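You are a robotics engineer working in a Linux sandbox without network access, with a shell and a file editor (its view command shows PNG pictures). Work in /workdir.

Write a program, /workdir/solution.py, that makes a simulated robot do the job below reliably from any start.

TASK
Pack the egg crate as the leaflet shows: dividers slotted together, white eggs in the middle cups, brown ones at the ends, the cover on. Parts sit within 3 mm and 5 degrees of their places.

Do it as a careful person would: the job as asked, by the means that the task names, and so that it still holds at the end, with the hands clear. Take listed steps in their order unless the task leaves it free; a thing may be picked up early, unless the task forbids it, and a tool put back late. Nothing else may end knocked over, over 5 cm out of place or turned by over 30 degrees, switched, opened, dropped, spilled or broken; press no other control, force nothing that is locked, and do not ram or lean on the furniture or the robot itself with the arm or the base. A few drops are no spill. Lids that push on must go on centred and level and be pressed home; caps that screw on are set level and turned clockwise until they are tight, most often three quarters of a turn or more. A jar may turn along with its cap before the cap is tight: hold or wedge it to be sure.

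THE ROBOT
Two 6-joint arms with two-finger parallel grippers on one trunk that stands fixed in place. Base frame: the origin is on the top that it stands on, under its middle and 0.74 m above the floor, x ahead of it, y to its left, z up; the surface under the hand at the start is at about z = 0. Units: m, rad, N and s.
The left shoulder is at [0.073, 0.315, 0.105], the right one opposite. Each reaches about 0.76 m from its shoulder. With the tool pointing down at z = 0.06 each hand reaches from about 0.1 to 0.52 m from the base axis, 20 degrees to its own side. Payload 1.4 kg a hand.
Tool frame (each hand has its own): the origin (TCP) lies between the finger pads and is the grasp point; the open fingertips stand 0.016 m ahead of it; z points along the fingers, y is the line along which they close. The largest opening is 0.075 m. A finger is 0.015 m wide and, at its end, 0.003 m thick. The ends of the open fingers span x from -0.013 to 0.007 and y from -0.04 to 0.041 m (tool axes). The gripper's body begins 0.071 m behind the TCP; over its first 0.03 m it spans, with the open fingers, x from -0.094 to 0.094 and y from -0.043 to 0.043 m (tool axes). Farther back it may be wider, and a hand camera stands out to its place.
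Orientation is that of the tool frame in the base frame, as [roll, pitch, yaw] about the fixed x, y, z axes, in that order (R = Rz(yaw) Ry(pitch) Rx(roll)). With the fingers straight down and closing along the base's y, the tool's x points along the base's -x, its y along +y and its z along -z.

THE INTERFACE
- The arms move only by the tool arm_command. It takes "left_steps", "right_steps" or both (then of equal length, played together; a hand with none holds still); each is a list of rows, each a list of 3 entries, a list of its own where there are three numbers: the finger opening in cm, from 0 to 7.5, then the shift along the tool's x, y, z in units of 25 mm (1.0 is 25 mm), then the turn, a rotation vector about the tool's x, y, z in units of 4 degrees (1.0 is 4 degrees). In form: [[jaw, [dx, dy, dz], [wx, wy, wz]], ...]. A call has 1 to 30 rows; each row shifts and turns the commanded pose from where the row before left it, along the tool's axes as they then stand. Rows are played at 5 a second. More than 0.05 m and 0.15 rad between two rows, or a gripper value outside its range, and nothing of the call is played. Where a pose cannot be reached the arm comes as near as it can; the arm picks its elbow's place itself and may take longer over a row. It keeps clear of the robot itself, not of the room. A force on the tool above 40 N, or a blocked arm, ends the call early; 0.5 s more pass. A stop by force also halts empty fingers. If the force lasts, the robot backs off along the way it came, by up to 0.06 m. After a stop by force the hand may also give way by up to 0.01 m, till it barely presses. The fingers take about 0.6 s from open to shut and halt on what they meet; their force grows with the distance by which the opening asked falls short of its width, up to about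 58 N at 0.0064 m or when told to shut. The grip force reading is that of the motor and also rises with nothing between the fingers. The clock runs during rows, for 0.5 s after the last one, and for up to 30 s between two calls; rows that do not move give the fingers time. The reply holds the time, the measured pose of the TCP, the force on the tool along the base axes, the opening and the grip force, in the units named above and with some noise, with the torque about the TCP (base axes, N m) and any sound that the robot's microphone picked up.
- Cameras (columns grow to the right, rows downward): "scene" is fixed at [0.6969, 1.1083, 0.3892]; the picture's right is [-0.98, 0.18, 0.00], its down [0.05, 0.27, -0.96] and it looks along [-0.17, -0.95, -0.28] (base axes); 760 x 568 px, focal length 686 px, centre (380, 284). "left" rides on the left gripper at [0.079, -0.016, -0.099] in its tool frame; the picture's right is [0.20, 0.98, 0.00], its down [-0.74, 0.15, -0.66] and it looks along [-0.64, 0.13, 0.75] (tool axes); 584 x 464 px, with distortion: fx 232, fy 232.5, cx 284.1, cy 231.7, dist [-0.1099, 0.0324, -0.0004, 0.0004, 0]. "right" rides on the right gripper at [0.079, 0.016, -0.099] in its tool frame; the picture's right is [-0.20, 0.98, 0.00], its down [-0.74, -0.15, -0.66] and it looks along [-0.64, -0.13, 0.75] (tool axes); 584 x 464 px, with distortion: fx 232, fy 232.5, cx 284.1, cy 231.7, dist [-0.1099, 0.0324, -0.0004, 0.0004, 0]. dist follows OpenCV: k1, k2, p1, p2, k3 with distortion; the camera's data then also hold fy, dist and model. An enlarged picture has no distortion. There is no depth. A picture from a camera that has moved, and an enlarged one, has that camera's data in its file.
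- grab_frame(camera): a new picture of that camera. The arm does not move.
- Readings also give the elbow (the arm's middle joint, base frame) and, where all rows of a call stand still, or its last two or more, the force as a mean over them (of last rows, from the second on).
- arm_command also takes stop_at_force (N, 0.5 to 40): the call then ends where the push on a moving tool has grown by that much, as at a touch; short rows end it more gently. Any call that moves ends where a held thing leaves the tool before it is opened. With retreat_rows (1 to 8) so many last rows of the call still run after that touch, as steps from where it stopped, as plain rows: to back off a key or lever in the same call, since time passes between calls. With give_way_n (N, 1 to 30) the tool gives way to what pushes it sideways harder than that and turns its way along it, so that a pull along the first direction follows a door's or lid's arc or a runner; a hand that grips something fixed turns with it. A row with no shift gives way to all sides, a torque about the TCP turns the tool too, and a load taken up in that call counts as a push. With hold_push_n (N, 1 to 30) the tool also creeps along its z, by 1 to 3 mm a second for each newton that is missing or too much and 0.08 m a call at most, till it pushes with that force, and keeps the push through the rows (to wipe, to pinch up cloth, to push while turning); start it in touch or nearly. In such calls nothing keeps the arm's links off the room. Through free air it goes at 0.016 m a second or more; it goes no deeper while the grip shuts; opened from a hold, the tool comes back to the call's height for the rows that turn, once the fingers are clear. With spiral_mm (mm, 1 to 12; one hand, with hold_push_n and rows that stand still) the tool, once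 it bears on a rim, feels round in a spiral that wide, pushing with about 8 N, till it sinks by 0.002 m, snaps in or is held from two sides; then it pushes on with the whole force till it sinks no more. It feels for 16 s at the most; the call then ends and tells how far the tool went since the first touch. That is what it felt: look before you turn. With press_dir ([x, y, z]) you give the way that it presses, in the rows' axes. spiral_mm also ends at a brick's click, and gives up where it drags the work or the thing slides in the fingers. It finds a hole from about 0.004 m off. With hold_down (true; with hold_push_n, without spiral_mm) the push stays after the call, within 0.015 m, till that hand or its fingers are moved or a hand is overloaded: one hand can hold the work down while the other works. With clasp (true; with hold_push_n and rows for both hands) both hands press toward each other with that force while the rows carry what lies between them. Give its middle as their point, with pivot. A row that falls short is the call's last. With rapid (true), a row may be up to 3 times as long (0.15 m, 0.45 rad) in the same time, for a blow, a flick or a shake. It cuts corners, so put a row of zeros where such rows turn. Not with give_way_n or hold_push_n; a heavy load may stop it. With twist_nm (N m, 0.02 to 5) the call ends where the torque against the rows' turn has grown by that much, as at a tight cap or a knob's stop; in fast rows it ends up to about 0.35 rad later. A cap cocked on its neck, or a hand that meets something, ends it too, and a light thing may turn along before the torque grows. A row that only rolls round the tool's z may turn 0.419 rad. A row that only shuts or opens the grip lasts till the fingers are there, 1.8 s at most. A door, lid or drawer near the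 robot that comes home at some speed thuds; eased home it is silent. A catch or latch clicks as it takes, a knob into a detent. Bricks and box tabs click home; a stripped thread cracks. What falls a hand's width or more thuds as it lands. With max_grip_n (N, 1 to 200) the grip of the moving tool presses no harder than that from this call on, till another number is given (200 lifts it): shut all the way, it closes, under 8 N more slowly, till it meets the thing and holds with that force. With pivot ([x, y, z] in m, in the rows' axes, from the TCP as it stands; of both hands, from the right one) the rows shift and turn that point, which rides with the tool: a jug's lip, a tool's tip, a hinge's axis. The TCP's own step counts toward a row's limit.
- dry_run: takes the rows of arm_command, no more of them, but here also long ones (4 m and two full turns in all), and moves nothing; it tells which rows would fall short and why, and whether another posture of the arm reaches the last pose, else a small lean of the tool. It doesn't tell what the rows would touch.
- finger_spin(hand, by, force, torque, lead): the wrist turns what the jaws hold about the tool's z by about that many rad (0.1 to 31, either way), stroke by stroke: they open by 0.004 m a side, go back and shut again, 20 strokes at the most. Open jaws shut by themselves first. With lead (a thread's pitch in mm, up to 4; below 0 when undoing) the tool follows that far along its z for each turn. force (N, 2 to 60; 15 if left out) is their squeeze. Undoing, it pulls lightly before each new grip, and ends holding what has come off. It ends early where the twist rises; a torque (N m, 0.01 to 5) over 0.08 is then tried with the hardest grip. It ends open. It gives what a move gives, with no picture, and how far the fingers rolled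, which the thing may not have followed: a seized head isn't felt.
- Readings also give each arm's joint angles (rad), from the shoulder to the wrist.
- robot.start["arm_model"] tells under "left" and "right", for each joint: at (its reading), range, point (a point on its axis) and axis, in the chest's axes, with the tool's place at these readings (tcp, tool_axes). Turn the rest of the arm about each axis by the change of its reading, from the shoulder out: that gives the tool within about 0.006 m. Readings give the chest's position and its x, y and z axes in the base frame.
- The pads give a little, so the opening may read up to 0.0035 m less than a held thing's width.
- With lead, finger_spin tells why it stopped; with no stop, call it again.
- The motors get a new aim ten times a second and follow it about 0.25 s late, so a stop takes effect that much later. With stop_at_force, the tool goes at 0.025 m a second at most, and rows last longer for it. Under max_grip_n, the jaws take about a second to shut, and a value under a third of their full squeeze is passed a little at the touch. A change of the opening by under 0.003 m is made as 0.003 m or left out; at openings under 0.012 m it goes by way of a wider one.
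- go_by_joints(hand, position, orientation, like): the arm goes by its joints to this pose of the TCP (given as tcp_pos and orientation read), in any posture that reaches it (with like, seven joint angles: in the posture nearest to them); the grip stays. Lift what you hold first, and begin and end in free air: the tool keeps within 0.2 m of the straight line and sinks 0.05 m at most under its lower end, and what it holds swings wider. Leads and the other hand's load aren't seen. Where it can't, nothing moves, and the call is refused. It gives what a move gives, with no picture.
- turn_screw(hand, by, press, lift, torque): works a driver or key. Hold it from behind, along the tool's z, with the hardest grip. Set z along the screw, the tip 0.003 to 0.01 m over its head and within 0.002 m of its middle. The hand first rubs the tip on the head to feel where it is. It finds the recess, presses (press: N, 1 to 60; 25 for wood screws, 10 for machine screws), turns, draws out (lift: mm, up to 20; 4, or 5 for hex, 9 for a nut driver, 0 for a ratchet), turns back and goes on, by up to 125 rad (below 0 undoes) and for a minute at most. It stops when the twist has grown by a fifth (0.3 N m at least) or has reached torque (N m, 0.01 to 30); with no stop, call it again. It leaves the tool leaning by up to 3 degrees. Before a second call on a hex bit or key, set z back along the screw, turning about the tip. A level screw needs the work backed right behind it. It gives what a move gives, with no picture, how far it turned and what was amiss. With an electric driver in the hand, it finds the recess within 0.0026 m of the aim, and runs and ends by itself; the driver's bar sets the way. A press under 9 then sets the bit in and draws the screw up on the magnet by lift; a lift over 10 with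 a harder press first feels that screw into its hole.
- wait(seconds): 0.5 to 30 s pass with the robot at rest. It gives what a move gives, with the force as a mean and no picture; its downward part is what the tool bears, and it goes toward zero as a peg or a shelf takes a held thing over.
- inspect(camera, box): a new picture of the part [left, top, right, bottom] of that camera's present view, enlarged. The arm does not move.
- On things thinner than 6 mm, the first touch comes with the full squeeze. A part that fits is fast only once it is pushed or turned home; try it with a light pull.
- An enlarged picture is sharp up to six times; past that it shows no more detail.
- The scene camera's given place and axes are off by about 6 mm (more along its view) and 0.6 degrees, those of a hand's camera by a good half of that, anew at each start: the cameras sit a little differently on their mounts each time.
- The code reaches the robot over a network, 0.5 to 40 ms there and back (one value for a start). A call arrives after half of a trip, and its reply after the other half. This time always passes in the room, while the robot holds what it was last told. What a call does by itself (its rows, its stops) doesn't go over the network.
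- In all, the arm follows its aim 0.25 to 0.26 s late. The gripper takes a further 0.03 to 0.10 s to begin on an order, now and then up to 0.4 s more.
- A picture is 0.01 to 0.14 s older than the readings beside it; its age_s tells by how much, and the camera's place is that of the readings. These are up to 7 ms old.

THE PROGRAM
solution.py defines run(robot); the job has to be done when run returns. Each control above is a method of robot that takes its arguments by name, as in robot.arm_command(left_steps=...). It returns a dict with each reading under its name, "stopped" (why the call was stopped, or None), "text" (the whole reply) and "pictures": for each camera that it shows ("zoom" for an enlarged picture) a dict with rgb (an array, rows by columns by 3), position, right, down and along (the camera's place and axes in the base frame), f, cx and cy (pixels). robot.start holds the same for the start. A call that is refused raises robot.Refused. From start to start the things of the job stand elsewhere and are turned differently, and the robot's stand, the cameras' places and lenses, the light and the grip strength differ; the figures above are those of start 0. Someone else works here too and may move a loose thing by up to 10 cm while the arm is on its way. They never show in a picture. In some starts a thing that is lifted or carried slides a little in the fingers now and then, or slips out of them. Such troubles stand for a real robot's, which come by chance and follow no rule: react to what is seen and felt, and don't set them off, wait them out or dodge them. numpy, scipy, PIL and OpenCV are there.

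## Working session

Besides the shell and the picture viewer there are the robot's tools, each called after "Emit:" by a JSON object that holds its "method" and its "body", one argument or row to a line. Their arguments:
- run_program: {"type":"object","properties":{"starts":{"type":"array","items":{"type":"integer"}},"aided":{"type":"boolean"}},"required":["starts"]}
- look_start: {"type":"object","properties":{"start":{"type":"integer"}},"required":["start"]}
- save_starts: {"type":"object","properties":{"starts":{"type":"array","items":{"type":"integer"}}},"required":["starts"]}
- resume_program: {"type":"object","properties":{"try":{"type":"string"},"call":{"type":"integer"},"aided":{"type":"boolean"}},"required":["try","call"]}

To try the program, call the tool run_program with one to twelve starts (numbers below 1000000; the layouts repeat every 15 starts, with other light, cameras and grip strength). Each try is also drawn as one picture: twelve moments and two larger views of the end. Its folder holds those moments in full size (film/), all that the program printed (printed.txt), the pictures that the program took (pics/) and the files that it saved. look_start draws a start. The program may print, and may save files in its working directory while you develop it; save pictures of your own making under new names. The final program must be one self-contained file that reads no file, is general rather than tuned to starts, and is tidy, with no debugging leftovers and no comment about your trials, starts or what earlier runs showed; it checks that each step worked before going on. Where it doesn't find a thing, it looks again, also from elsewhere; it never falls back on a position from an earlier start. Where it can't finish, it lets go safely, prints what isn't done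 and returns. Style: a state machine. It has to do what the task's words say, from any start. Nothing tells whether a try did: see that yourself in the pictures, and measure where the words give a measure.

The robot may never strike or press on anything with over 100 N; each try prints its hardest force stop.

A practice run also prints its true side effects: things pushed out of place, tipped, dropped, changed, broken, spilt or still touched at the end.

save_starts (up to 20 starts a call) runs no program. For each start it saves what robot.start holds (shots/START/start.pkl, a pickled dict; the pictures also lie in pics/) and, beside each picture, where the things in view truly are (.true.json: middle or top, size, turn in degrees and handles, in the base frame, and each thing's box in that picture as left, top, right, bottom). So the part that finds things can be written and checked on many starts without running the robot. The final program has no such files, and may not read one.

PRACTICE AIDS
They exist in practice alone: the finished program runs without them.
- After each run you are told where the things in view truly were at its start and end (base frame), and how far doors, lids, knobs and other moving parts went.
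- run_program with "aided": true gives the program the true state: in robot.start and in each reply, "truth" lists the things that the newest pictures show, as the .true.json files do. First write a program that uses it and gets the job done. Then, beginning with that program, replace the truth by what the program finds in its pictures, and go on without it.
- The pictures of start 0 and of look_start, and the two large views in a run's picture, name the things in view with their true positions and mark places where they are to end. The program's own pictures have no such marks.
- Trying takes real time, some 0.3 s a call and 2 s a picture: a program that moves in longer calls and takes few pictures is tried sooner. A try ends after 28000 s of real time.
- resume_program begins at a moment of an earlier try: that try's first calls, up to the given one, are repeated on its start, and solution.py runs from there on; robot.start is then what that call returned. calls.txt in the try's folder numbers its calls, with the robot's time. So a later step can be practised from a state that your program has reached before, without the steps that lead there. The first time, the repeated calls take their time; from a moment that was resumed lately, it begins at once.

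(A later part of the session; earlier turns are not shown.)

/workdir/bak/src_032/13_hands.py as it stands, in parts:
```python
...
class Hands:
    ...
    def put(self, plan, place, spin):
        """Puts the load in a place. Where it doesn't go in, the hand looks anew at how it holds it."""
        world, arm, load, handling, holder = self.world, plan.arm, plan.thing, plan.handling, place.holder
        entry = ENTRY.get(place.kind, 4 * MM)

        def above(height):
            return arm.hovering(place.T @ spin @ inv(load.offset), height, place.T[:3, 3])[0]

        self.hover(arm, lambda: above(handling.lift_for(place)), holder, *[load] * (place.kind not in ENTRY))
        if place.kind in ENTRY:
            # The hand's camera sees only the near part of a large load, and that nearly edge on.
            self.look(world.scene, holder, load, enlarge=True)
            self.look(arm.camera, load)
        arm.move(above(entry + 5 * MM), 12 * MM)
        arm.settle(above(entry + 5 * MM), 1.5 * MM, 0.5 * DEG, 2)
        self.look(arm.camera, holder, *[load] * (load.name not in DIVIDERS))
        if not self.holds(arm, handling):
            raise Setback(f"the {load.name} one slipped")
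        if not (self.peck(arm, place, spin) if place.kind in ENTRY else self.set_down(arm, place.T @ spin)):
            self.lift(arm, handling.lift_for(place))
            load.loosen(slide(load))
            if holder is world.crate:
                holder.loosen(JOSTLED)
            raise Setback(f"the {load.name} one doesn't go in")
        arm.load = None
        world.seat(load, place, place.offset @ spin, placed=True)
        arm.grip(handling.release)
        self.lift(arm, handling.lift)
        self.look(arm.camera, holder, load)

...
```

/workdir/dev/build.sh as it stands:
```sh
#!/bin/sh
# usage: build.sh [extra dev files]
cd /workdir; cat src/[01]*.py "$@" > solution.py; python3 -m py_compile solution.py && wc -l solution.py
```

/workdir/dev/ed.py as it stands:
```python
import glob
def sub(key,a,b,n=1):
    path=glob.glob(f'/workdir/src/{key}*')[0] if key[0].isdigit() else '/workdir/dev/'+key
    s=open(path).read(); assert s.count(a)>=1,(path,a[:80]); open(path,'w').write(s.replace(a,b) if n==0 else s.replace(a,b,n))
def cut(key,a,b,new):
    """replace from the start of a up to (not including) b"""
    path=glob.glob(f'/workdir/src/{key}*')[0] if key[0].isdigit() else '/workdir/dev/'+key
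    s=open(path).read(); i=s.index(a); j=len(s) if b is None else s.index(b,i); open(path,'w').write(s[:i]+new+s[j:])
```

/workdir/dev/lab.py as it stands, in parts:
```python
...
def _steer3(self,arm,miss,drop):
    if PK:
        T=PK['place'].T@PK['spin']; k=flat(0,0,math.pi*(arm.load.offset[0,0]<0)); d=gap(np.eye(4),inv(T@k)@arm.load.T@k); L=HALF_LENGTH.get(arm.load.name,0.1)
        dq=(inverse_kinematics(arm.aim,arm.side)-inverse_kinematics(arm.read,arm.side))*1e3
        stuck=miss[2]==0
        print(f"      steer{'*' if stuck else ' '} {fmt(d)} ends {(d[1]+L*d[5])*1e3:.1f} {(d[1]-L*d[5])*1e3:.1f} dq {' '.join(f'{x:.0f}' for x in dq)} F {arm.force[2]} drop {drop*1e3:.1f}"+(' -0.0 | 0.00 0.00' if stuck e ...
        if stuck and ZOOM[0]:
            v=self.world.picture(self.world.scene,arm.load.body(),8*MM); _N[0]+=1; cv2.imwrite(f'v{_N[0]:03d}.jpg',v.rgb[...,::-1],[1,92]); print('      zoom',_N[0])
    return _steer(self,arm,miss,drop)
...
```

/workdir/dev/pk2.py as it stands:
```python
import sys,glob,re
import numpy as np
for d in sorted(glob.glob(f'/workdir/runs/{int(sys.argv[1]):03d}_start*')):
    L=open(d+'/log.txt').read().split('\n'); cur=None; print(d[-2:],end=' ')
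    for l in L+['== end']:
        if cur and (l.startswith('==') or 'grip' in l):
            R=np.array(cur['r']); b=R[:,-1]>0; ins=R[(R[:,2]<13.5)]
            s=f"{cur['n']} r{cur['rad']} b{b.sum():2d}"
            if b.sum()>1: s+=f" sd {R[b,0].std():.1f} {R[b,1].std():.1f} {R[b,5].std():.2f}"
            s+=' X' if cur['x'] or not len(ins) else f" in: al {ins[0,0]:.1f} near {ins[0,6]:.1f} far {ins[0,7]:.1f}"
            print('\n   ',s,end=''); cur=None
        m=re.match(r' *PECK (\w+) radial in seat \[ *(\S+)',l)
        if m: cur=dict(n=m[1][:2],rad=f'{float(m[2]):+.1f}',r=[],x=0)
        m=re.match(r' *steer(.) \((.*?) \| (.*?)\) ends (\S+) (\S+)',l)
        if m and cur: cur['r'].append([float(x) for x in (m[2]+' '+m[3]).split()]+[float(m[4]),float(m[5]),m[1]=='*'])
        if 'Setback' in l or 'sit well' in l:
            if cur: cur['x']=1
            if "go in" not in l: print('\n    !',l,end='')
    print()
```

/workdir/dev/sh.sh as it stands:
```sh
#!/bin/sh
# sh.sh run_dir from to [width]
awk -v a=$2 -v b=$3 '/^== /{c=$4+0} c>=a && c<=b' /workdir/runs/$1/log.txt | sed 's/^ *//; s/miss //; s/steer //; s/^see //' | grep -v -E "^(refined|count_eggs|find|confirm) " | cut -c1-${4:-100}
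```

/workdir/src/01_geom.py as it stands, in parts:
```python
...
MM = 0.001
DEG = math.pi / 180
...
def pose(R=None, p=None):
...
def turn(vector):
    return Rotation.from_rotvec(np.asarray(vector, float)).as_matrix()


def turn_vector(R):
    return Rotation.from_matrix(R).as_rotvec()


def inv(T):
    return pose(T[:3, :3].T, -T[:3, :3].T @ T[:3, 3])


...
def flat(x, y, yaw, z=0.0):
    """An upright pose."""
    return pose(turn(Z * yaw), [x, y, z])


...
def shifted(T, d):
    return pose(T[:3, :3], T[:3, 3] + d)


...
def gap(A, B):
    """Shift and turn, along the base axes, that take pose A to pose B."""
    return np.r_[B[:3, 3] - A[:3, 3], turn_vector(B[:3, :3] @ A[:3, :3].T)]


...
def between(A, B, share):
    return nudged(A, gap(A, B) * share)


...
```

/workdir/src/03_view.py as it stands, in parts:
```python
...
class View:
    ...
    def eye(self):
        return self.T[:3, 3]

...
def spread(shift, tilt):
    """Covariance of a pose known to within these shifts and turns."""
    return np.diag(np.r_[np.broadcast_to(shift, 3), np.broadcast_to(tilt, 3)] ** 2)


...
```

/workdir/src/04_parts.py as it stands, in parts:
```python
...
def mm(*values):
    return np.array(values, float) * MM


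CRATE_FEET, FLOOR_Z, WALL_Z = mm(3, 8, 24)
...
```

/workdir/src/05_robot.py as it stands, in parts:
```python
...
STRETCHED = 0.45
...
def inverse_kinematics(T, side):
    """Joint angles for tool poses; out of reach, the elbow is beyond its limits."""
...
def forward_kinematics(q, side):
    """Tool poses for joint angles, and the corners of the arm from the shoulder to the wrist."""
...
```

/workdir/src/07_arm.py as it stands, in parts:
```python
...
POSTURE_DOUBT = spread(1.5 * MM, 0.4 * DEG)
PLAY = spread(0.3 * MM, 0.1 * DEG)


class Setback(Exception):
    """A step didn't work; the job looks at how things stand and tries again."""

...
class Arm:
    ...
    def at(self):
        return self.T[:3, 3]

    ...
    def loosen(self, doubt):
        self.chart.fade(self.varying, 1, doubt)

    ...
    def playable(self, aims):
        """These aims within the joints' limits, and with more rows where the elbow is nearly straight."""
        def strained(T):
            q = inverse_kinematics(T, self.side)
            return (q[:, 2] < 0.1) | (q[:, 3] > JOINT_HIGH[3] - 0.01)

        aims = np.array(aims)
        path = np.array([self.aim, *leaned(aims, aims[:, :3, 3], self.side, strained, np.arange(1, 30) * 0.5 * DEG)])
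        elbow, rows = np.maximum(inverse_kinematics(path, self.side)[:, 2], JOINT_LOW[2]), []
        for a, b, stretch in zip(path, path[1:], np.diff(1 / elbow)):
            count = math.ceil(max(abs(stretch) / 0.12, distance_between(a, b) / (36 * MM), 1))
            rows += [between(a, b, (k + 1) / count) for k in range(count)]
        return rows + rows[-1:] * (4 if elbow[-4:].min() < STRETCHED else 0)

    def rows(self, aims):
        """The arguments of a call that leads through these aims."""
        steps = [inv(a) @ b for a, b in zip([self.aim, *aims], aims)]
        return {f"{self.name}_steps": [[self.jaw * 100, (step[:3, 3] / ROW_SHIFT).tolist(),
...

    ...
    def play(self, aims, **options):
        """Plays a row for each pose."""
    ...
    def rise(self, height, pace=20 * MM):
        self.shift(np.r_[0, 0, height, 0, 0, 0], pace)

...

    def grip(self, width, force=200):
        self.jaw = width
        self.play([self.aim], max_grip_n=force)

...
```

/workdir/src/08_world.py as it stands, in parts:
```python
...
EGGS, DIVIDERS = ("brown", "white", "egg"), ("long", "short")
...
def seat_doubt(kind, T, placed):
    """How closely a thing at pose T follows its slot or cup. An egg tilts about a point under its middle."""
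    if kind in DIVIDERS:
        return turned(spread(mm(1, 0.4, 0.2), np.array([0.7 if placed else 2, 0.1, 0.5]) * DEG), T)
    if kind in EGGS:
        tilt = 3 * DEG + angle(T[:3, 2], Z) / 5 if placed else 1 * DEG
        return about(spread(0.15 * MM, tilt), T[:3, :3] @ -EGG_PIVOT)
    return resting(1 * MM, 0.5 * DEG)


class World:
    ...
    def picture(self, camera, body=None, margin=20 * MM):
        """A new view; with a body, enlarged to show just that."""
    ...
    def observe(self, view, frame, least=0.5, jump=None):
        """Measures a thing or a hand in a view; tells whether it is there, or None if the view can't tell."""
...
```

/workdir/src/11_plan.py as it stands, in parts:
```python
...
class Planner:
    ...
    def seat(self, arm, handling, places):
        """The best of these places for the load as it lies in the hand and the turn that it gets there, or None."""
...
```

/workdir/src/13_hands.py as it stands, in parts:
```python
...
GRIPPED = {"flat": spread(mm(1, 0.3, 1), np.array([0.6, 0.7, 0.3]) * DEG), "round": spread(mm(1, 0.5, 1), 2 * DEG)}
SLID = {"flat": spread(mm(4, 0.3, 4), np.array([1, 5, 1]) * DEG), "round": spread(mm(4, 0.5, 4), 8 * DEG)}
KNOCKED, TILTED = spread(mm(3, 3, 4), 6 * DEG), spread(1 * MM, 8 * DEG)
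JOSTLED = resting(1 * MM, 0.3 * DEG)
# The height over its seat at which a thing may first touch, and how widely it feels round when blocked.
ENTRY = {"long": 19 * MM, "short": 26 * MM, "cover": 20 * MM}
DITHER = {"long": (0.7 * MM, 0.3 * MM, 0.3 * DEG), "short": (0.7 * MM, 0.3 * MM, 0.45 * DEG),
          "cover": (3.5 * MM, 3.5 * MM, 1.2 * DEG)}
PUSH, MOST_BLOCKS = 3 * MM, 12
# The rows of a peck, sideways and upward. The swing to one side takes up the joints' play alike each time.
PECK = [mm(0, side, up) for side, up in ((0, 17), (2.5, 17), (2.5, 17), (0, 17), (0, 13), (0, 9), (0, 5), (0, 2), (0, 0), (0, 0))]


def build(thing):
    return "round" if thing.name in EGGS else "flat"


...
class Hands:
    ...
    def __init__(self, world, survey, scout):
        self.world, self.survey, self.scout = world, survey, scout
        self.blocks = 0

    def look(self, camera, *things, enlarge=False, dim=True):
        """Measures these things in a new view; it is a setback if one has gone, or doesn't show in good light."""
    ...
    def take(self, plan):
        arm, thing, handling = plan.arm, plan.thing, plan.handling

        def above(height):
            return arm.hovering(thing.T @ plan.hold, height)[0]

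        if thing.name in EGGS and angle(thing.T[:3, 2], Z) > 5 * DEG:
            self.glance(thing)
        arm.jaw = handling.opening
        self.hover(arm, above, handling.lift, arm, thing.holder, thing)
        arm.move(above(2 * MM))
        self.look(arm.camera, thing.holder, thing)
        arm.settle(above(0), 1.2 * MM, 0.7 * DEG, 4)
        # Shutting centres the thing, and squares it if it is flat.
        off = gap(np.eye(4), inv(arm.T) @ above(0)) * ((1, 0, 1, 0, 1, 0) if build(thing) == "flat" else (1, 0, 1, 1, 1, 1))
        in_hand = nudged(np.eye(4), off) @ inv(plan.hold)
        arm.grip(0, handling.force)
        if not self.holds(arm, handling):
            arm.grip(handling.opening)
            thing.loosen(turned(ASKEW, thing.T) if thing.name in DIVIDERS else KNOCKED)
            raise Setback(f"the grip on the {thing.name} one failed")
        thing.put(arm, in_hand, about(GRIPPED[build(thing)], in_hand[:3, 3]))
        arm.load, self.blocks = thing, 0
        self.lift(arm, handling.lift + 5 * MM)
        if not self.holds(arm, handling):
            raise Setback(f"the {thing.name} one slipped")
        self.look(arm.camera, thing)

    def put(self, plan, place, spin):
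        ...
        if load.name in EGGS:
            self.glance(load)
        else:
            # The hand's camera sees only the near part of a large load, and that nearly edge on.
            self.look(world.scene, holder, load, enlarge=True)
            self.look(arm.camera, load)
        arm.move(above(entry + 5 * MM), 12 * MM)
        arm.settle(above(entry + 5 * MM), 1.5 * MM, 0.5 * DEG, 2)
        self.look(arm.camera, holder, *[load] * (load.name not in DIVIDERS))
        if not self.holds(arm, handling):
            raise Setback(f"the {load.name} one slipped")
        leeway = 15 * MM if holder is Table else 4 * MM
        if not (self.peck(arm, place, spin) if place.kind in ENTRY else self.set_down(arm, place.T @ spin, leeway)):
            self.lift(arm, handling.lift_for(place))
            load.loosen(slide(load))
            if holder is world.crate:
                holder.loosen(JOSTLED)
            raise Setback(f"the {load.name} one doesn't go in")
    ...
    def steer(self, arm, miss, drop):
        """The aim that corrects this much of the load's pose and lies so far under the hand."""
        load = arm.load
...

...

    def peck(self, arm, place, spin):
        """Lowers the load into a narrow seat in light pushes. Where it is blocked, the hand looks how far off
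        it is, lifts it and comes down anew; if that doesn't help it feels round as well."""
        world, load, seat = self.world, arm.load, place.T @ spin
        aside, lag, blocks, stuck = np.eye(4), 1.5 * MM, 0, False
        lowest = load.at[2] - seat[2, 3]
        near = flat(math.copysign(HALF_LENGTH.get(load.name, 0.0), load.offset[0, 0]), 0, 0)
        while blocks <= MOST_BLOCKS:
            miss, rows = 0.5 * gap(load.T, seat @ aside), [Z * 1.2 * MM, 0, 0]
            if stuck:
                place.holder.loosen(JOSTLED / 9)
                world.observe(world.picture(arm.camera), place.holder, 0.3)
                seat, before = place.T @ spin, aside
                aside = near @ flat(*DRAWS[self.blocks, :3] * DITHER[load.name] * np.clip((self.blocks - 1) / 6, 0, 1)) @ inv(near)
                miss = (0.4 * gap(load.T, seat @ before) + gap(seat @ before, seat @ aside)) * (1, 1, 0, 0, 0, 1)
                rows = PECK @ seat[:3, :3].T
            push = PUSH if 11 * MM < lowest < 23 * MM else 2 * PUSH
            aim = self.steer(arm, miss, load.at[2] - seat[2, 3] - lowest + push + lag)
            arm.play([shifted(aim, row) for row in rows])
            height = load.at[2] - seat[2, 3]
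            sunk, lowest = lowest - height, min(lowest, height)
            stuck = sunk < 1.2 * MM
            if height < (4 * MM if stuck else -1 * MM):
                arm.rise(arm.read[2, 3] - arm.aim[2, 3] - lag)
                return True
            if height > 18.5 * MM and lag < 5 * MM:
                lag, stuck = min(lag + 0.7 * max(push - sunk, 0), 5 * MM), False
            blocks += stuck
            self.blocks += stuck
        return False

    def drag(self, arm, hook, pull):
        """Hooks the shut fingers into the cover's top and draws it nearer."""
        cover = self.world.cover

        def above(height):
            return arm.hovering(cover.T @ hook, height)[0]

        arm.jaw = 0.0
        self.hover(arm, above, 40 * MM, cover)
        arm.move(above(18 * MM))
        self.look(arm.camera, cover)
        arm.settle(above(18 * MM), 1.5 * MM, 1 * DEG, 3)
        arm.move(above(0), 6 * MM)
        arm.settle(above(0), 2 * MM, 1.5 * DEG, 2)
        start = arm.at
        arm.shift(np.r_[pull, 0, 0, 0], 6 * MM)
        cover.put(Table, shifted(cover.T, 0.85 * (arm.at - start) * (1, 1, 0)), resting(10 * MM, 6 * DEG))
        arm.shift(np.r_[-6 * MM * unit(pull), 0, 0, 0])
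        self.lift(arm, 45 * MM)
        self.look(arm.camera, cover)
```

```bash
cd /workdir; python3 - <<'E'
exec(open('/workdir/dev/ed.py').read())
cut('13','# The height over its seat at which','\n\ndef build','''# The height over its seat at which a thing may first touch, and how widely it feels round when blocked.
ENTRY = {"long": 19 * MM, "short": 26 * MM, "cover": 20 * MM}
DITHER = {"long": (1 * MM, 0.9 * MM, 0.55 * DEG), "short": (1 * MM, 0.9 * MM, 0.9 * DEG),
          "cover": (6 * MM, 6 * MM, 2 * DEG)}
# Multiples of these numbers fill a box evenly.
STRIDES = np.array([0.8192, 0.671, 0.5497])
RIM, PUSH, MOST_PECKS = WALL_Z - FLOOR_Z, 3.5 * MM, 10
''')
sub('13','np.array([1, 5, 1]) * DEG','np.array([1, 5, 0.4]) * DEG')
sub('13','self.blocks = 0\n','self.pecks = 0\n')
sub('13','arm.load, self.blocks = thing, 0','arm.load, self.pecks = thing, 0')
sub('13','''        self.look(arm.camera, holder, *[load] * (load.name not in DIVIDERS))
''','''        if place.kind in ENTRY:
            arm.swoop(arm.aim)
        self.look(arm.camera, holder, *[load] * (load.name not in DIVIDERS))
''')
cut('13','    def peck(self','    def drag(self','''    def peck(self, arm, place, spin):
        """Brings the load down on a narrow seat. Where it is blocked, the hand looks how far off it is
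        and comes down anew; the longer that fails, the wider it feels round."""
        world, load, aside = self.world, arm.load, np.eye(4)
        lag, gain = np.clip(arm.read[2, 3] - arm.aim[2, 3], 0, 5 * MM), np.full(6, 0.8)
        for _ in range(MOST_PECKS):
            seat, before, self.pecks = place.T @ spin, aside, self.pecks + 1
            aside = flat(*(self.pecks * STRIDES % 1 * 2 - 1) * DITHER[load.name] * np.clip((self.pecks - 2) / 5, 0, 1))
            miss = gain * gap(load.T, seat @ before) + gap(seat @ before, seat @ aside)
            arm.swoop(self.steer(arm, miss, load.at[2] - seat[2, 3] - RIM + PUSH + lag))
            if self.push_home(arm, seat @ aside, lag):
                return True
            place.holder.loosen(JOSTLED / 9)
            world.observe(world.picture(arm.camera), place.holder, 0.3)
            gain = np.array([0.45, 0.45, 0, 0, 0, 0.7])
        return False

    def push_home(self, arm, seat, lag):
        """Pushes the load down lightly for as long as it gives; tells whether it got to its seat."""
        before, height = RIM, arm.load.at[2] - seat[2, 3]
        while before - height > 1.2 * MM and height > -1 * MM:
            aim = self.steer(arm, 0.4 * gap(arm.load.T, seat), (PUSH if height > RIM - PUSH else 2 * PUSH) + lag)
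            arm.play([shifted(aim, Z * 1.2 * MM), aim, aim])
            before, height = height, arm.load.at[2] - seat[2, 3]
        if height < 4 * MM:
            arm.rise(arm.read[2, 3] - arm.aim[2, 3] - lag)
        return height < 4 * MM

''')
sub('07','''PLAY = spread(0.3 * MM, 0.1 * DEG)
''','''PLAY = spread(0.3 * MM, 0.1 * DEG)
# A swoop's rows: the height over its end, and the share of a swing of the joints that hardly moves the hand.
SWOOP = ((24, 0), (29, 1), (29, 1), (28, 0), (21, 0), (14, 0), (9, 0), (5, 0), (2, 0), (0, 0), (0, 0))
SWING = np.array([1, 0, -1, 1, -1, 1]) * 0.02
''')
sub('07','''            rows += [between(a, b, (k + 1) / count) for k in range(count)]
        return rows + rows[-1:] * (4 if elbow[-4:].min() < STRETCHED else 0)
''','''            for k in range(count):
                step = inv(rows[-1]) @ between(a, b, (k + 1) / count)
                rows.append(rows[-1] @ pose(turn(turn_vector(step[:3, :3]).round(4)), step[:3, 3].round(4)))
        return rows[1:] + rows[-1:] * (4 if elbow[-4:].min() < STRETCHED else 0)
''')
sub('07','''JOINT_LOW[2]), []
''','''JOINT_LOW[2]), [self.aim]
''')
sub('07','''        """These aims within the joints' limits, and with more rows where the elbow is nearly straight."""''','''        """These aims within the joints' limits, rounded as the robot rounds its steps, and with more rows
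        where the elbow is nearly straight."""''')
sub('07','''    def grip(self, width''','''    def swoop(self, aim):
        """Lifts the hand and comes down on an aim, in a way that takes up the joints' play alike each time."""
        postures = [inverse_kinematics(shifted(aim, Z * height * MM), self.side) + share * SWING for height, share in SWOOP]
        self.play(forward_kinematics(np.array(postures), self.side)[0])

    def grip(self, width''')
sub('08','spread(mm(1, 0.4, 0.2), np.array','spread(mm(0.5 if placed else 1, 0.4, 0.2), np.array')
s=open('dev/lab.py').read()
s=s.replace("stuck=miss[2]==0","stuck=miss[2]==0")
open('dev/lab.py','w').write(s)
E
sed -n 15,45p src/01_geom.py; sh dev/build.sh dev/hooks.py dev/job.py dev/lab.py
```

```text
# ---------------------------------------------------------------- poses

def pose(R=None, p=None):
    T = np.eye(4)
    if R is not None:
        T[:3, :3] = R
    if p is not None:
        T[:3, 3] = p
    return T


def turn(vector):
    return Rotation.from_rotvec(np.asarray(vector, float)).as_matrix()


def turn_vector(R):
    return Rotation.from_matrix(R).as_rotvec()


def inv(T):
    return pose(T[:3, :3].T, -T[:3, :3].T @ T[:3, 3])


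def apply(T, points):
    return np.asarray(points) @ T[:3, :3].T + T[:3, 3]


def flat(x, y, yaw, z=0.0):
    """An upright pose."""
2614 solution.py
```

Emit:
{"method": "run_program", "body": {
  "starts": [33,31,34,36,38,39,40,41],
  "aided": true
}}

```text
start 33: the program ran to its end; ended at 159 s after 119 calls; force stops 0; side effects: none; picture: runs/052_start33/film.png
truly, at the start (base frame, m): egg crate middle [0.463, 0.164, 0.014], turned 70.0 degrees; long divider middle [0.583, 0.435, 0.019], turned -135.0 degrees; short divider middle [0.52, 0.499, 0.019], turned -135.0 degrees; short divider middle [0.552, 0.467, 0.019], turned -135.0 degrees; brown hen egg middle [0.211, 0.015, 0.038], turned -135.0 degrees; white hen egg middle [0.267, 0.07, 0.038], turned -135.0 degrees; brown hen egg middle [0.033, -0.156, 0.022], turned -47.0 degrees; brown hen egg middle [0.211, 0.125, 0.038], turned -135.0 degrees; white hen egg middle [0.101, 0.015, 0.038], turned -135.0 degrees; brown hen egg middle [0.156, 0.07, 0.038], turned -135.0 degrees; crate cover middle [0.803, 0.331, 0.047], turned 13.0 degrees; leaflet middle [0.544, -0.077, 0.133], turned -135.0 degrees
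truly, at the end (base frame, m): egg crate middle [0.463, 0.164, 0.014], turned 70.0 degrees; long divider middle [0.463, 0.164, 0.024], turned -110.0 degrees; short divider middle [0.474, 0.192, 0.024], turned 160.0 degrees; short divider middle [0.453, 0.135, 0.024], turned 160.0 degrees; brown hen egg middle [0.211, 0.015, 0.038], turned -135.0 degrees; white hen egg middle [0.267, 0.07, 0.038], turned -135.0 degrees; brown hen egg middle [0.033, -0.156, 0.022], turned -47.0 degrees; brown hen egg middle [0.211, 0.125, 0.038], turned -135.0 degrees; white hen egg middle [0.101, 0.015, 0.038], turned -135.0 degrees; brown hen egg middle [0.156, 0.07, 0.038], turned -135.0 degrees; crate cover middle [0.803, 0.331, 0.047], turned 13.0 degrees; leaflet middle [0.544, -0.077, 0.133], turned -135.0 degrees
setbacks 0 reseats 0 open ['brown', 'brown', 'white', 'white', 'brown', 'brown', 'cover'] calls 119 cpu 30

start 31: the program ran to its end; ended at 159 s after 118 calls; force stops 0; side effects: none; picture: runs/052_start31/film.png
truly, at the start (base frame, m): egg crate middle [0.403, 0.153, 0.014], turned -126.0 degrees; long divider middle [0.583, 0.435, 0.019], turned -135.0 degrees; short divider middle [0.52, 0.499, 0.019], turned -135.0 degrees; short divider middle [0.552, 0.467, 0.019], turned -135.0 degrees; brown hen egg middle [0.211, 0.015, 0.038], turned -135.0 degrees; white hen egg middle [0.267, 0.07, 0.038], turned -135.0 degrees; brown hen egg middle [0.156, -0.04, 0.038], turned -135.0 degrees; brown hen egg middle [0.211, 0.125, 0.038], turned -135.0 degrees; white hen egg middle [0.101, 0.015, 0.038], turned -135.0 degrees; brown hen egg middle [0.156, 0.07, 0.038], turned -135.0 degrees; crate cover middle [0.758, 0.305, 0.047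], turned 93.0 degrees; leaflet middle [0.516, -0.074, 0.133], turned -126.0 degrees
truly, at the end (base frame, m): egg crate middle [0.403, 0.153, 0.014], turned -126.0 degrees; long divider middle [0.403, 0.152, 0.024], turned -126.0 degrees; short divider middle [0.422, 0.176, 0.024], turned 144.0 degrees; short divider middle [0.385, 0.128, 0.024], turned 144.0 degrees; brown hen egg middle [0.211, 0.015, 0.038], turned -135.0 degrees; white hen egg middle [0.267, 0.07, 0.038], turned -135.0 degrees; brown hen egg middle [0.156, -0.04, 0.038], turned -135.0 degrees; brown hen egg middle [0.211, 0.125, 0.038], turned -135.0 degrees; white hen egg middle [0.101, 0.015, 0.038], turned -135.0 degrees; brown hen egg middle [0.156, 0.07, 0.038], turned -135.0 degrees; crate cover middle [0.758, 0.305, 0.047], turned 93.0 degrees; leaflet middle [0.516, -0.074, 0.133], turned -126.0 degrees
setbacks 0 reseats 0 open ['brown', 'brown', 'white', 'white', 'brown', 'brown', 'cover'] calls 118 cpu 27

start 34: the program ran to its end; ended at 400 s after 308 calls; force stops 0; side effects: none; picture: runs/052_start34/film.png
truly, at the start (base frame, m): egg crate middle [0.391, 0.246, 0.014], turned -112.0 degrees; long divider middle [0.583, 0.435, 0.019], turned -135.0 degrees; short divider middle [0.52, 0.499, 0.019], turned -135.0 degrees; short divider middle [0.552, 0.467, 0.019], turned -135.0 degrees; brown hen egg middle [0.211, 0.015, 0.038], turned -135.0 degrees; white hen egg middle [0.267, 0.07, 0.038], turned -135.0 degrees; brown hen egg middle [0.156, -0.04, 0.038], turned -135.0 degrees; brown hen egg middle [0.211, 0.125, 0.038], turned -135.0 degrees; white hen egg middle [0.101, 0.015, 0.038], turned -135.0 degrees; brown hen egg middle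 [0.156, 0.07, 0.038], turned -135.0 degrees; crate cover middle [0.747, 0.358, 0.047], turned -147.0 degrees; leaflet middle [0.499, -0.087, 0.133], turned -138.0 degrees
truly, at the end (base frame, m): egg crate middle [0.39, 0.246, 0.014], turned -112.0 degrees; long divider middle [0.579, 0.43, 0.019], turned -135.0 degrees; short divider middle [0.52, 0.499, 0.019], turned -135.0 degrees; short divider middle [0.552, 0.467, 0.019], turned -135.0 degrees; brown hen egg middle [0.211, 0.015, 0.038], turned -135.0 degrees; white hen egg middle [0.267, 0.07, 0.038], turned -135.0 degrees; brown hen egg middle [0.156, -0.04, 0.038], turned -135.0 degrees; brown hen egg middle [0.211, 0.125, 0.038], turned -135.0 degrees; white hen egg middle [0.101, 0.015, 0.038], turned -135.0 degrees; brown hen egg middle [0.156, 0.07, 0.038], turned -135.0 degrees; crate cover middle [0.747, 0.358, 0.047], turned -147.0 degrees; leaflet middle [0.499, -0.087, 0.133], turned -138.0 degrees
setbacks 5 reseats 0 open ['long', 'short', 'short', 'brown', 'brown', 'white', 'white', 'brown', 'brown', 'cover'] calls 308 cpu 40

start 36: the program ran to its end; ended at 208 s after 157 calls; force stops 0; side effects: none; picture: runs/052_start36/film.png
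truly, at the start (base frame, m): egg crate middle [0.451, 0.149, 0.014], turned 54.0 degrees; long divider middle [0.583, 0.435, 0.019], turned -135.0 degrees; short divider middle [0.52, 0.499, 0.019], turned -135.0 degrees; short divider middle [0.552, 0.467, 0.019], turned -135.0 degrees; brown hen egg middle [0.211, 0.015, 0.038], turned -135.0 degrees; white hen egg middle [0.267, 0.07, 0.038], turned -135.0 degrees; brown hen egg middle [0.156, -0.04, 0.038], turned -135.0 degrees; brown hen egg middle [0.264, 0.327, 0.028], turned 132.0 degrees; white hen egg middle [0.101, 0.015, 0.038], turned -135.0 degrees; brown hen egg middle [0.156, 0.07, 0.038], turned -135.0 degrees; crate cover middle [0.735, 0.329, 0.047], turned -61.0 degrees; leaflet middle [0.507, -0.114, 0.133], turned -133.0 degrees
truly, at the end (base frame, m): egg crate middle [0.451, 0.149, 0.014], turned 54.0 degrees; long divider middle [0.451, 0.148, 0.024], turned -126.0 degrees; short divider middle [0.469, 0.172, 0.024], turned 144.0 degrees; short divider middle [0.433, 0.124, 0.024], turned 144.0 degrees; brown hen egg middle [0.211, 0.015, 0.038], turned -135.0 degrees; white hen egg middle [0.267, 0.07, 0.038], turned -135.0 degrees; brown hen egg middle [0.156, -0.04, 0.038], turned -135.0 degrees; brown hen egg middle [0.264, 0.327, 0.028], turned 132.0 degrees; white hen egg middle [0.101, 0.015, 0.038], turned -135.0 degrees; brown hen egg middle [0.156, 0.07, 0.038], turned -135.0 degrees; crate cover middle [0.735, 0.329, 0.047], turned -61.0 degrees; leaflet middle [0.507, -0.114, 0.133], turned -133.0 degrees
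setbacks 0 reseats 0 open ['brown', 'brown', 'white', 'white', 'brown', 'brown', 'cover'] calls 157 cpu 37

start 38: the program ran to its end; ended at 175 s after 131 calls; force stops 0; side effects: none; picture: runs/052_start38/film.png
truly, at the start (base frame, m): egg crate middle [0.277, 0.104, 0.014], turned 13.0 degrees; long divider middle [0.305, 0.32, 0.019], turned -90.0 degrees; short divider middle [0.215, 0.32, 0.019], turned -90.0 degrees; short divider middle [0.26, 0.32, 0.019], turned -90.0 degrees; brown hen egg middle [0.499, -0.245, 0.022], turned 99.0 degrees; white hen egg middle [0.339, -0.162, 0.038], turned -90.0 degrees; brown hen egg middle [0.251, -0.388, 0.021], turned -92.0 degrees; brown hen egg middle [0.261, -0.162, 0.038], turned -90.0 degrees; white hen egg middle [0.261, -0.318, 0.038], turned -90.0 degrees; brown hen egg middle [0.261, -0.24, 0.038], turned -90.0 degrees; crate cover middle [0.465, 0.387, 0.047], turned 133.0 degrees; leaflet middle [0.618, -0.171, 0.133], turned -93.0 degrees
truly, at the end (base frame, m): egg crate middle [0.277, 0.104, 0.014], turned 13.0 degrees; long divider middle [0.277, 0.104, 0.024], turned -167.0 degrees; short divider middle [0.306, 0.11, 0.024], turned 103.0 degrees; short divider middle [0.248, 0.097, 0.024], turned 103.0 degrees; brown hen egg middle [0.499, -0.245, 0.022], turned 99.0 degrees; white hen egg middle [0.339, -0.162, 0.038], turned -90.0 degrees; brown hen egg middle [0.251, -0.388, 0.021], turned -92.0 degrees; brown hen egg middle [0.261, -0.162, 0.038], turned -90.0 degrees; white hen egg middle [0.261, -0.318, 0.038], turned -90.0 degrees; brown hen egg middle [0.261, -0.24, 0.038], turned -90.0 degrees; crate cover middle [0.465, 0.387, 0.047], turned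 133.0 degrees; leaflet middle [0.618, -0.171, 0.133], turned -93.0 degrees
setbacks 0 reseats 0 open ['brown', 'brown', 'white', 'white', 'brown', 'brown', 'cover'] calls 131 cpu 40

start 39: the program ran to its end; ended at 132 s after 109 calls; force stops 0; side effects: none; picture: runs/052_start39/film.png
truly, at the start (base frame, m): egg crate middle [0.428, 0.185, 0.014], turned -59.0 degrees; long divider middle [0.583, 0.364, 0.019], turned -135.0 degrees; short divider middle [0.52, 0.428, 0.019], turned -135.0 degrees; short divider middle [0.552, 0.396, 0.019], turned -135.0 degrees; brown hen egg middle [0.211, -0.056, 0.038], turned -135.0 degrees; white hen egg middle [0.267, -0.001, 0.038], turned -135.0 degrees; brown hen egg middle [0.156, -0.111, 0.038], turned -135.0 degrees; brown hen egg middle [0.332, 0.161, 0.023], turned -90.0 degrees; white hen egg middle [0.101, -0.056, 0.038], turned -135.0 degrees; brown hen egg middle [0.156, -0.001, 0.038], turned -135.0 degrees; crate cover middle [0.734, 0.197, 0.047], turned 47.0 degrees; leaflet middle [0.527, -0.087, 0.133], turned -136.0 degrees
truly, at the end (base frame, m): egg crate middle [0.428, 0.185, 0.014], turned -59.0 degrees; long divider middle [0.428, 0.185, 0.024], turned 121.0 degrees; short divider middle [0.443, 0.16, 0.024], turned -149.0 degrees; short divider middle [0.412, 0.211, 0.024], turned -148.0 degrees; brown hen egg middle [0.211, -0.056, 0.038], turned -135.0 degrees; white hen egg middle [0.267, -0.001, 0.038], turned -135.0 degrees; brown hen egg middle [0.156, -0.111, 0.038], turned -135.0 degrees; brown hen egg middle [0.332, 0.161, 0.023], turned -90.0 degrees; white hen egg middle [0.101, -0.056, 0.038], turned -135.0 degrees; brown hen egg middle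 [0.156, -0.001, 0.038], turned -135.0 degrees; crate cover middle [0.734, 0.197, 0.047], turned 47.0 degrees; leaflet middle [0.527, -0.087, 0.133], turned -136.0 degrees
setbacks 0 reseats 0 open ['brown', 'brown', 'white', 'white', 'brown', 'brown', 'cover'] calls 109 cpu 24

start 40: the program ran to its end; ended at 152 s after 120 calls; force stops 0; side effects: none; picture: runs/052_start40/film.png
truly, at the start (base frame, m): egg crate middle [0.49, 0.213, 0.014], turned 150.0 degrees; long divider middle [0.619, 0.4, 0.019], turned -135.0 degrees; short divider middle [0.555, 0.463, 0.019], turned -135.0 degrees; short divider middle [0.587, 0.431, 0.019], turned -135.0 degrees; brown hen egg middle [0.247, -0.021, 0.038], turned -135.0 degrees; white hen egg middle [0.302, 0.035, 0.038], turned -135.0 degrees; brown hen egg middle [0.195, -0.168, 0.021], turned -12.0 degrees; brown hen egg middle [0.247, 0.09, 0.038], turned -135.0 degrees; white hen egg middle [0.136, -0.021, 0.038], turned -135.0 degrees; brown hen egg middle [0.192, 0.035, 0.038], turned -135.0 degrees; crate cover middle [0.819, 0.236, 0.047], turned -84.0 degrees; leaflet middle [0.495, -0.159, 0.133], turned -143.0 degrees
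truly, at the end (base frame, m): egg crate middle [0.49, 0.213, 0.014], turned 150.0 degrees; long divider middle [0.49, 0.213, 0.024], turned 150.0 degrees; short divider middle [0.516, 0.198, 0.024], turned -120.0 degrees; short divider middle [0.463, 0.228, 0.024], turned -120.0 degrees; brown hen egg middle [0.247, -0.021, 0.038], turned -135.0 degrees; white hen egg middle [0.302, 0.035, 0.038], turned -135.0 degrees; brown hen egg middle [0.195, -0.168, 0.021], turned -12.0 degrees; brown hen egg middle [0.247, 0.09, 0.038], turned -135.0 degrees; white hen egg middle [0.136, -0.021, 0.038], turned -135.0 degrees; brown hen egg middle [0.192, 0.035, 0.038], turned -135.0 degrees; crate cover middle [0.819, 0.236, 0.047], turned -84.0 degrees; leaflet middle [0.495, -0.159, 0.133], turned -143.0 degrees
setbacks 0 reseats 0 open ['brown', 'brown', 'white', 'white', 'brown', 'brown', 'cover'] calls 120 cpu 29

start 41: the program ran to its end; ended at 189 s after 148 calls; force stops 0; side effects: none; picture: runs/052_start41/film.png
truly, at the start (base frame, m): egg crate middle [0.334, 0.289, 0.014], turned -134.0 degrees; long divider middle [0.513, 0.506, 0.019], turned -135.0 degrees; short divider middle [0.449, 0.569, 0.019], turned -135.0 degrees; short divider middle [0.481, 0.537, 0.019], turned -135.0 degrees; brown hen egg middle [0.141, 0.086, 0.038], turned -135.0 degrees; white hen egg middle [0.196, 0.141, 0.038], turned -135.0 degrees; brown hen egg middle [0.086, 0.03, 0.038], turned -135.0 degrees; brown hen egg middle [0.141, 0.196, 0.038], turned -135.0 degrees; white hen egg middle [0.03, 0.086, 0.038], turned -135.0 degrees; brown hen egg middle [0.086, 0.141, 0.038], turned -135.0 degrees; crate cover middle [0.635, 0.395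, 0.047], turned -13.0 degrees; leaflet middle [0.372, -0.007, 0.133], turned -141.0 degrees
truly, at the end (base frame, m): egg crate middle [0.334, 0.289, 0.014], turned -134.0 degrees; long divider middle [0.334, 0.288, 0.024], turned -134.0 degrees; short divider middle [0.355, 0.309, 0.024], turned 136.0 degrees; short divider middle [0.313, 0.267, 0.024], turned 136.0 degrees; brown hen egg middle [0.141, 0.086, 0.038], turned -135.0 degrees; white hen egg middle [0.196, 0.141, 0.038], turned -135.0 degrees; brown hen egg middle [0.086, 0.03, 0.038], turned -135.0 degrees; brown hen egg middle [0.141, 0.196, 0.038], turned -135.0 degrees; white hen egg middle [0.03, 0.086, 0.038], turned -135.0 degrees; brown hen egg middle [0.086, 0.141, 0.038], turned -135.0 degrees; crate cover middle [0.635, 0.395, 0.047], turned -13.0 degrees; leaflet middle [0.372, -0.007, 0.133], turned -141.0 degrees
setbacks 0 reseats 1 open ['brown', 'brown', 'white', 'white', 'brown', 'brown', 'cover'] calls 148 cpu 33
```

```bash
cd /workdir; python3 dev/pk2.py 52
```

```text
31 
    lo r-0.2 b 0 in: al 0.1 near -0.4 far -0.7
    sh r-1.0 b 0 in: al 0.5 near 0.4 far 0.0
    sh r-0.9 b 1 in: al 0.6 near 0.0 far 0.0
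33 
    lo r-0.0 b 1 in: al 0.1 near -0.2 far -0.4
    sh r-1.0 b 0 in: al -0.7 near 0.0 far 0.5
    sh r-1.0 b 0 in: al -0.6 near -0.5 far -0.3
34 
    lo r-0.2 b 1 X
    lo r-0.2 b 0 X
    lo r-0.2 b 0 X
    lo r-0.2 b 0 X
    lo r-0.2 b 0 X
36 
    lo r-0.2 b 1 in: al 0.2 near -0.4 far -0.3
    sh r-1.0 b 0 in: al -0.9 near 0.6 far 0.6
    sh r-0.9 b 1 in: al -0.4 near -0.0 far 0.1
38 
    lo r-0.6 b 1 in: al 1.2 near 0.3 far -0.1
    sh r-0.9 b 1 in: al 1.2 near -0.3 far -1.1
    sh r-0.8 b 0 in: al 1.3 near -1.2 far -1.1
39 
    lo r-0.8 b 0 in: al -0.4 near -1.0 far -0.6
    sh r-0.7 b 0 in: al -0.6 near 0.4 far 0.0
    sh r-0.6 b 0 in: al -0.2 near 0.0 far 0.5
40 
    lo r-0.9 b 1 in: al 0.1 near -0.1 far 0.0
    sh r-0.3 b 0 in: al -0.5 near 0.7 far 0.7
    sh r-0.3 b 0 in: al -1.0 near 0.1 far -0.1
41 
    lo r-0.7 b 0 in: al 0.1 near 0.5 far 0.3
    ! The long one doesn't sit well.
    lo r-0.7 b 0 in: al 0.4 near -0.5 far -0.5
    sh r-0.8 b 1 in: al -0.1 near -0.7 far -0.4
    sh r-0.7 b 0 in: al -1.1 near -0.7 far -0.2
```

```bash
cd /workdir; p(){ grep -E "PECK|steer|HELD|Setback|PLAN|grip" runs/052_start$1/log.txt | sed 's/^ *//; s/ -0.0 | 0.00 0.00$//; s/steer//' | cut -c1-120; }; p 34 | head -60; sh dev/sh.sh 052_start41 20 75 110 | grep -v "^ *(" | sed -n 12,50p
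```

```text
PLAN left long at [573.36 432.57   6.03] BY_EDGE cost 1.94 tilt 25 -> long [379.53 244.29  10.85]
grip (0, 200) -> 3.1 51.2
HELD long est-true [-1.19 -0.22  1.64] yaw -0.8 tilt 3/0.9
HELD long est-true [-1.11 -0.1   1.8 ] yaw -0.8 tilt 3/0.9
HELD long est-true [-1.22 -0.6   1.99] yaw -0.1 tilt 2/0.2
PECK long radial in seat [-0.22  0.98  0.  ] hold x 21.1 q [-0.33  0.2   1.59  1.04  0.43 -1.52]
  (1.2 1.4 25.0 | -0.02 -0.11 -0.07) ends 1.3 1.6 dq -2 -3 11 -10 7 1 F -0.5 drop 14.2
* (-0.4 0.6 14.6 | 0.15 0.14 -0.20) ends 0.3 0.9 dq -1 2 13 -12 5 -2 F 3.3 drop 3.8
  (-0.1 0.5 14.4 | 0.21 0.01 -0.19) ends 0.2 0.8 dq -2 3 13 -10 8 -3 F 2.8 drop 3.6
  (-0.6 -1.0 14.0 | 0.15 0.21 -0.04) ends -1.1 -0.9 dq -2 5 7 -7 4 -4 F -0.6 drop 5.2
  (-0.5 -0.5 11.6 | 0.10 0.21 -0.02) ends -0.5 -0.5 dq -1 4 6 -6 3 -3 F 0.0 drop 8.7
  (-0.8 -1.0 6.0 | -0.00 0.20 0.03) ends -0.9 -1.0 dq -2 6 5 -7 2 -3 F 2.4 drop 8.7
  (-2.0 -0.4 4.6 | 0.18 0.85 -0.10) ends -0.6 -0.3 dq 1 13 12 -17 -11 -3 F 2.3 drop 8.7
  (-1.4 0.3 4.1 | 0.10 0.87 -0.20) ends -0.0 0.6 dq 1 13 14 -20 -16 -1 F 3.4 drop -6.7
  (-0.9 2.6 17.8 | 0.30 0.84 -0.25) ends 2.2 3.0 dq 2 7 19 -14 -14 -1 F 2.6 drop 7.0
  (3.3 0.3 15.5 | 0.17 -0.56 0.26) ends 0.8 -0.1 dq 1 6 15 -14 9 0 F 4.0 drop 4.7
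  (-0.6 -0.6 18.4 | 0.30 0.41 -0.03) ends -0.7 -0.6 dq 1 10 16 -17 -8 2 F 2.6 drop 7.6
  (0.1 0.1 18.3 | 0.29 0.35 0.44) ends 0.8 -0.6 dq 0 10 17 -18 -7 2 F 3.0 drop 7.5
  (-1.0 -0.3 17.5 | 0.19 0.47 -0.18) ends -0.6 0.0 dq -1 8 16 -16 -9 -1 F 3.7 drop 6.7
  (0.9 -1.4 17.9 | 0.06 0.18 0.56) ends -0.5 -2.2 dq 1 8 19 -23 -4 3 F 2.3 drop 7.1
Setback: the long one doesn't go in.
HELD long est-true [ 0.57 -0.54  1.48] yaw -1.0 tilt 1/0.1
HELD long est-true [-2.3  -0.7  -0.74] yaw -1.0 tilt 1/2.6
HELD long est-true [-4.2  -0.67 -0.09] yaw -0.9 tilt 3/0.4
PECK long radial in seat [-0.21  0.98  0.  ] hold x 24.2 q [-0.31  0.19  1.59  1.05  0.38 -1.51]
  (1.3 -0.6 23.9 | 0.12 -0.41 0.11) ends -0.4 -0.8 dq -2 0 6 -5 8 1 F 1.0 drop 13.0
  (-4.2 1.0 18.8 | 0.45 1.07 -0.66) ends -0.0 2.1 dq 1 9 18 -16 -11 1 F 2.7 drop 7.9
  (1.0 -1.3 13.2 | -0.15 0.13 0.03) ends -1.3 -1.3 dq -3 -2 12 -11 6 -4 F -0.6 drop 5.0
  (1.2 -1.2 11.8 | -0.05 0.14 -0.02) ends -1.3 -1.2 dq -2 1 14 -15 5 -3 F 1.4 drop 8.5
  (1.4 -0.6 10.9 | 0.01 0.07 0.07) ends -0.5 -0.7 dq 1 4 27 -30 5 -1 F 4.0 drop -0.1
  (-1.1 -1.4 12.1 | 0.22 0.09 -0.23) ends -1.8 -1.0 dq -4 7 -3 2 4 -4 F 0.6 drop 8.5
  (-0.8 -0.6 10.8 | 0.33 -0.03 -0.26) ends -1.0 -0.2 dq -6 16 11 -18 6 -5 F 3.7 drop 8.5
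  (-0.2 -0.2 10.4 | 0.13 -0.07 -0.30) ends -0.6 0.3 dq -6 16 14 -22 7 -5 F 2.2 drop -0.5
  (-0.2 1.1 14.0 | 0.05 -0.12 0.21) ends 1.4 0.7 dq -6 3 9 -5 8 -6 F -0.1 drop 5.0
  (-0.2 -0.3 11.7 | -0.11 -0.06 0.22) ends 0.1 -0.6 dq -6 3 7 -6 8 -6 F 0.1 drop 8.5
  (0.7 0.6 10.3 | 0.15 -0.10 0.21) ends 0.9 0.2 dq -4 9 20 -21 9 -4 F 5.4 drop -0.7
  (0.0 -1.1 13.9 | 0.05 -0.06 -0.46) ends -1.8 -0.3 dq -4 6 5 -4 8 -7 F 0.2 drop 5.0
  (0.0 -0.5 12.0 | 0.15 -0.05 -0.39) ends -1.1 0.1 dq -3 6 5 -3 8 -6 F -0.4 drop 8.5
  (0.3 -0.0 10.3 | 0.15 -0.06 -0.50) ends -0.8 0.8 dq -2 10 16 -15 9 -8 F 4.6 drop 8.5
  (1.1 0.1 9.8 | 0.15 -0.09 -0.31) ends -0.4 0.6 dq 1 10 21 -21 10 -3 F 5.1 drop -1.1
  (-1.2 -0.2 13.9 | -0.34 0.07 0.41) ends 0.5 -0.8 dq -2 -0 12 -10 7 -3 F 0.9 drop 5.0
  (-1.2 0.1 11.6 | -0.44 0.07 0.45) ends 0.8 -0.6 dq -2 -5 18 -16 6 -2 F -0.1 drop 8.5
  (-0.5 1.3 10.3 | 0.49 0.08 0.24) ends 1.7 0.9 dq -1 10 18 -18 6 -3 F 4.1 drop -0.7
  (0.7 -1.1 14.2 | 0.25 0.09 0.01) ends -1.1 -1.1 dq -2 5 7 -7 5 -0 F 0.5 drop 5.0
  (1.1 -1.1 11.9 | 0.15 0.09 0.06) ends -1.0 -1.1 dq -0 5 5 -6 5 3 F -1.1 drop 8.5
  (0.3 -0.4 10.7 | 0.52 0.09 -0.04) ends -0.5 -0.4 dq -2 17 10 -14 4 1 F 3.7 drop 8.5
  (1.1 0.2 10.1 | 0.42 0.01 -0.14) ends -0.0 0.5 dq -2 18 10 -14 6 0 F 4.0 drop -0.8
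  (0.1 -1.8 14.0 | -0.11 -0.02 0.42) ends -1.1 -2.4 dq -4 8 2 -4 6 -3 F -0.2 drop 5.0
  (0.5 -1.5 11.5 | -0.21 -0.02 0.35) ends -0.9 -2.0 dq -3 6 3 -5 6 -3 F -1.1 drop 8.5
  (0.6 -1.5 10.2 | -0.11 -0.01 0.30) ends -1.0 -1.9 dq -3 13 14 -22 6 -4 F 4.6 drop 8.5
  (0.7 -0.9 9.7 | -0.17 -0.05 0.35) ends -0.3 -1.5 dq -1 10 21 -28 6 -3 F 4.1 drop -1.3
  (-0.1 1.2 12.7 | -0.18 -0.11 0.02) ends 1.2 1.2 dq -2 -0 8 -5 7 -2 F -0.3 drop 5.0
  (-0.3 0.7 10.7 | -0.18 0.07 0.01) ends 0.7 0.6 dq -1 1 12 -12 4 -1 F 2.8 drop 8.5
  (0.7 1.7 9.7 | 0.05 0.00 -0.02) ends 1.7 1.7 dq 2 5 26 -29 5 2 F 5.8 drop -1.2
  (-1.2 -0.6 13.8 | 0.12 0.33 0.56) ends 0.3 -1.4 dq 1 5 5 -5 -0 1 F 0.4 drop 5.0
  (-1.3 -0.7 10.8 | 0.02 0.33 0.66) ends 0.4 -1.7 dq 0 4 3 -3 -2 2 F 1.2 drop 8.5
Setback: the long one doesn't go in.
HELD long est-true [-4.52 -0.33  0.69] yaw -0.8 tilt 4/0.2
HELD long est-true [-6.23 -0.28 -0.38] yaw -1.2 tilt 4/0.9
HELD long est-true [-6.29 -0.78 -0.77] yaw -0.9 tilt 6/0.8
grip (0.012,) -> 11.8 0.1
v17 left crate: s0.97 n622 (0.1 -0.2 0.2 | 0.01 -0.01 -0.03)
v17 left long: s0.46 n135 (-0.6 -0.6 0.2 | 0.47 0.43 -0.02)
v17 left long wide: s0.63 n175 (0.1 -4.0 3.1 | -3.17 -3.18 -0.09)
JUMP long
The long one doesn't sit well.
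long TRUE d[-3.87 -2.98  1.8 ] tilt 0 (est 2.7)
== choose call 48 cpu 18
PLAN left long at [330.67 284.71  12.81] BY_EDGE cost 2.14 tilt 5 -> long [330.65 287.19  10.79]
== take call 48 cpu 18
v18 left left: s0.82 n154 (-0.1 0.0 -0.3 | -0.04 0.26 -0.03)
v18 left crate: s0.96 n579 (-0.9 -0.8 0.7 | -0.52 0.12 0.29)
v18 left long: s0.59 n258 (0.9 0.7 -1.9 | -0.90 -0.21 -0.07)
v18 left long wide: s0.59 n260 (0.9 0.7 -1.8 | -0.99 -0.30 -0.08)
v19 left crate: s0.96 n438 (0.5 -0.3 -0.2 | -0.04 -0.04 0.04)
v19 left long: s0.61 n220 (0.3 -0.0 0.5 | -0.34 -0.33 0.06)
v19 left long wide: s0.60 n217 (0.3 -0.1 0.6 | -0.42 -0.27 0.07)
grip (0, 200) -> 3.1 55.6
v20 left long: s0.44 n86 (0.3 1.0 0.6 | 0.23 0.34 -0.01)
v20 left long wide: s0.43 n86 (0.2 0.9 0.9 | 0.24 0.50 0.01)
long TRUE d[-2.66 -1.92 -1.22] tilt 3 (est 2.7)
== put call 61 cpu 21
v21 left crate: s0.95 n572 (-0.5 -1.1 0.1 | -0.15 0.05 -0.12)
HELD long est-true [ 1.06  0.08 -1.16] yaw -0.2 tilt 1/0.5
v22 scene crate: s0.79 n571 (0.2 -0.1 0.0 | 0.01 0.02 0.04)
v22 scene long: s0.75 n197 (-0.4 -1.0 1.6 | -0.86 -0.07 0.18)
HELD long est-true [ 0.45 -0.1   0.46] yaw 0.0 tilt 1/0.7
v23 left long: s0.47 n88 (0.0 -0.2 -0.1 | 0.16 0.25 -0.09)
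v23 left long wide: s0.44 n88 (1.2 1.4 0.1 | -0.74 1.65 0.21)
v24 left crate: s0.98 n554 (0.1 0.3 0.2 | 0.14 -0.03 -0.04)
HELD long est-true [ 0.08 -0.01 -0.38] yaw 0.1 tilt 0/0.3
PECK long radial in seat [-0.66  0.75  0.  ] hold x -15.5 q [ 0.12  0.25  1.57  1.14 -0.04 -0.68]
grip (0.012,) -> 12.1 0.1
v25 left crate: s0.95 n580 (-0.6 0.0 0.4 | -0.01 -0.01 0.01)
v25 left long: s0.71 n233 (0.8 -1.2 0.3 | -1.96 -1.91 0.10)
long TRUE d[-2.74 -1.43 -0.21] tilt 0 (est 0.8)
```

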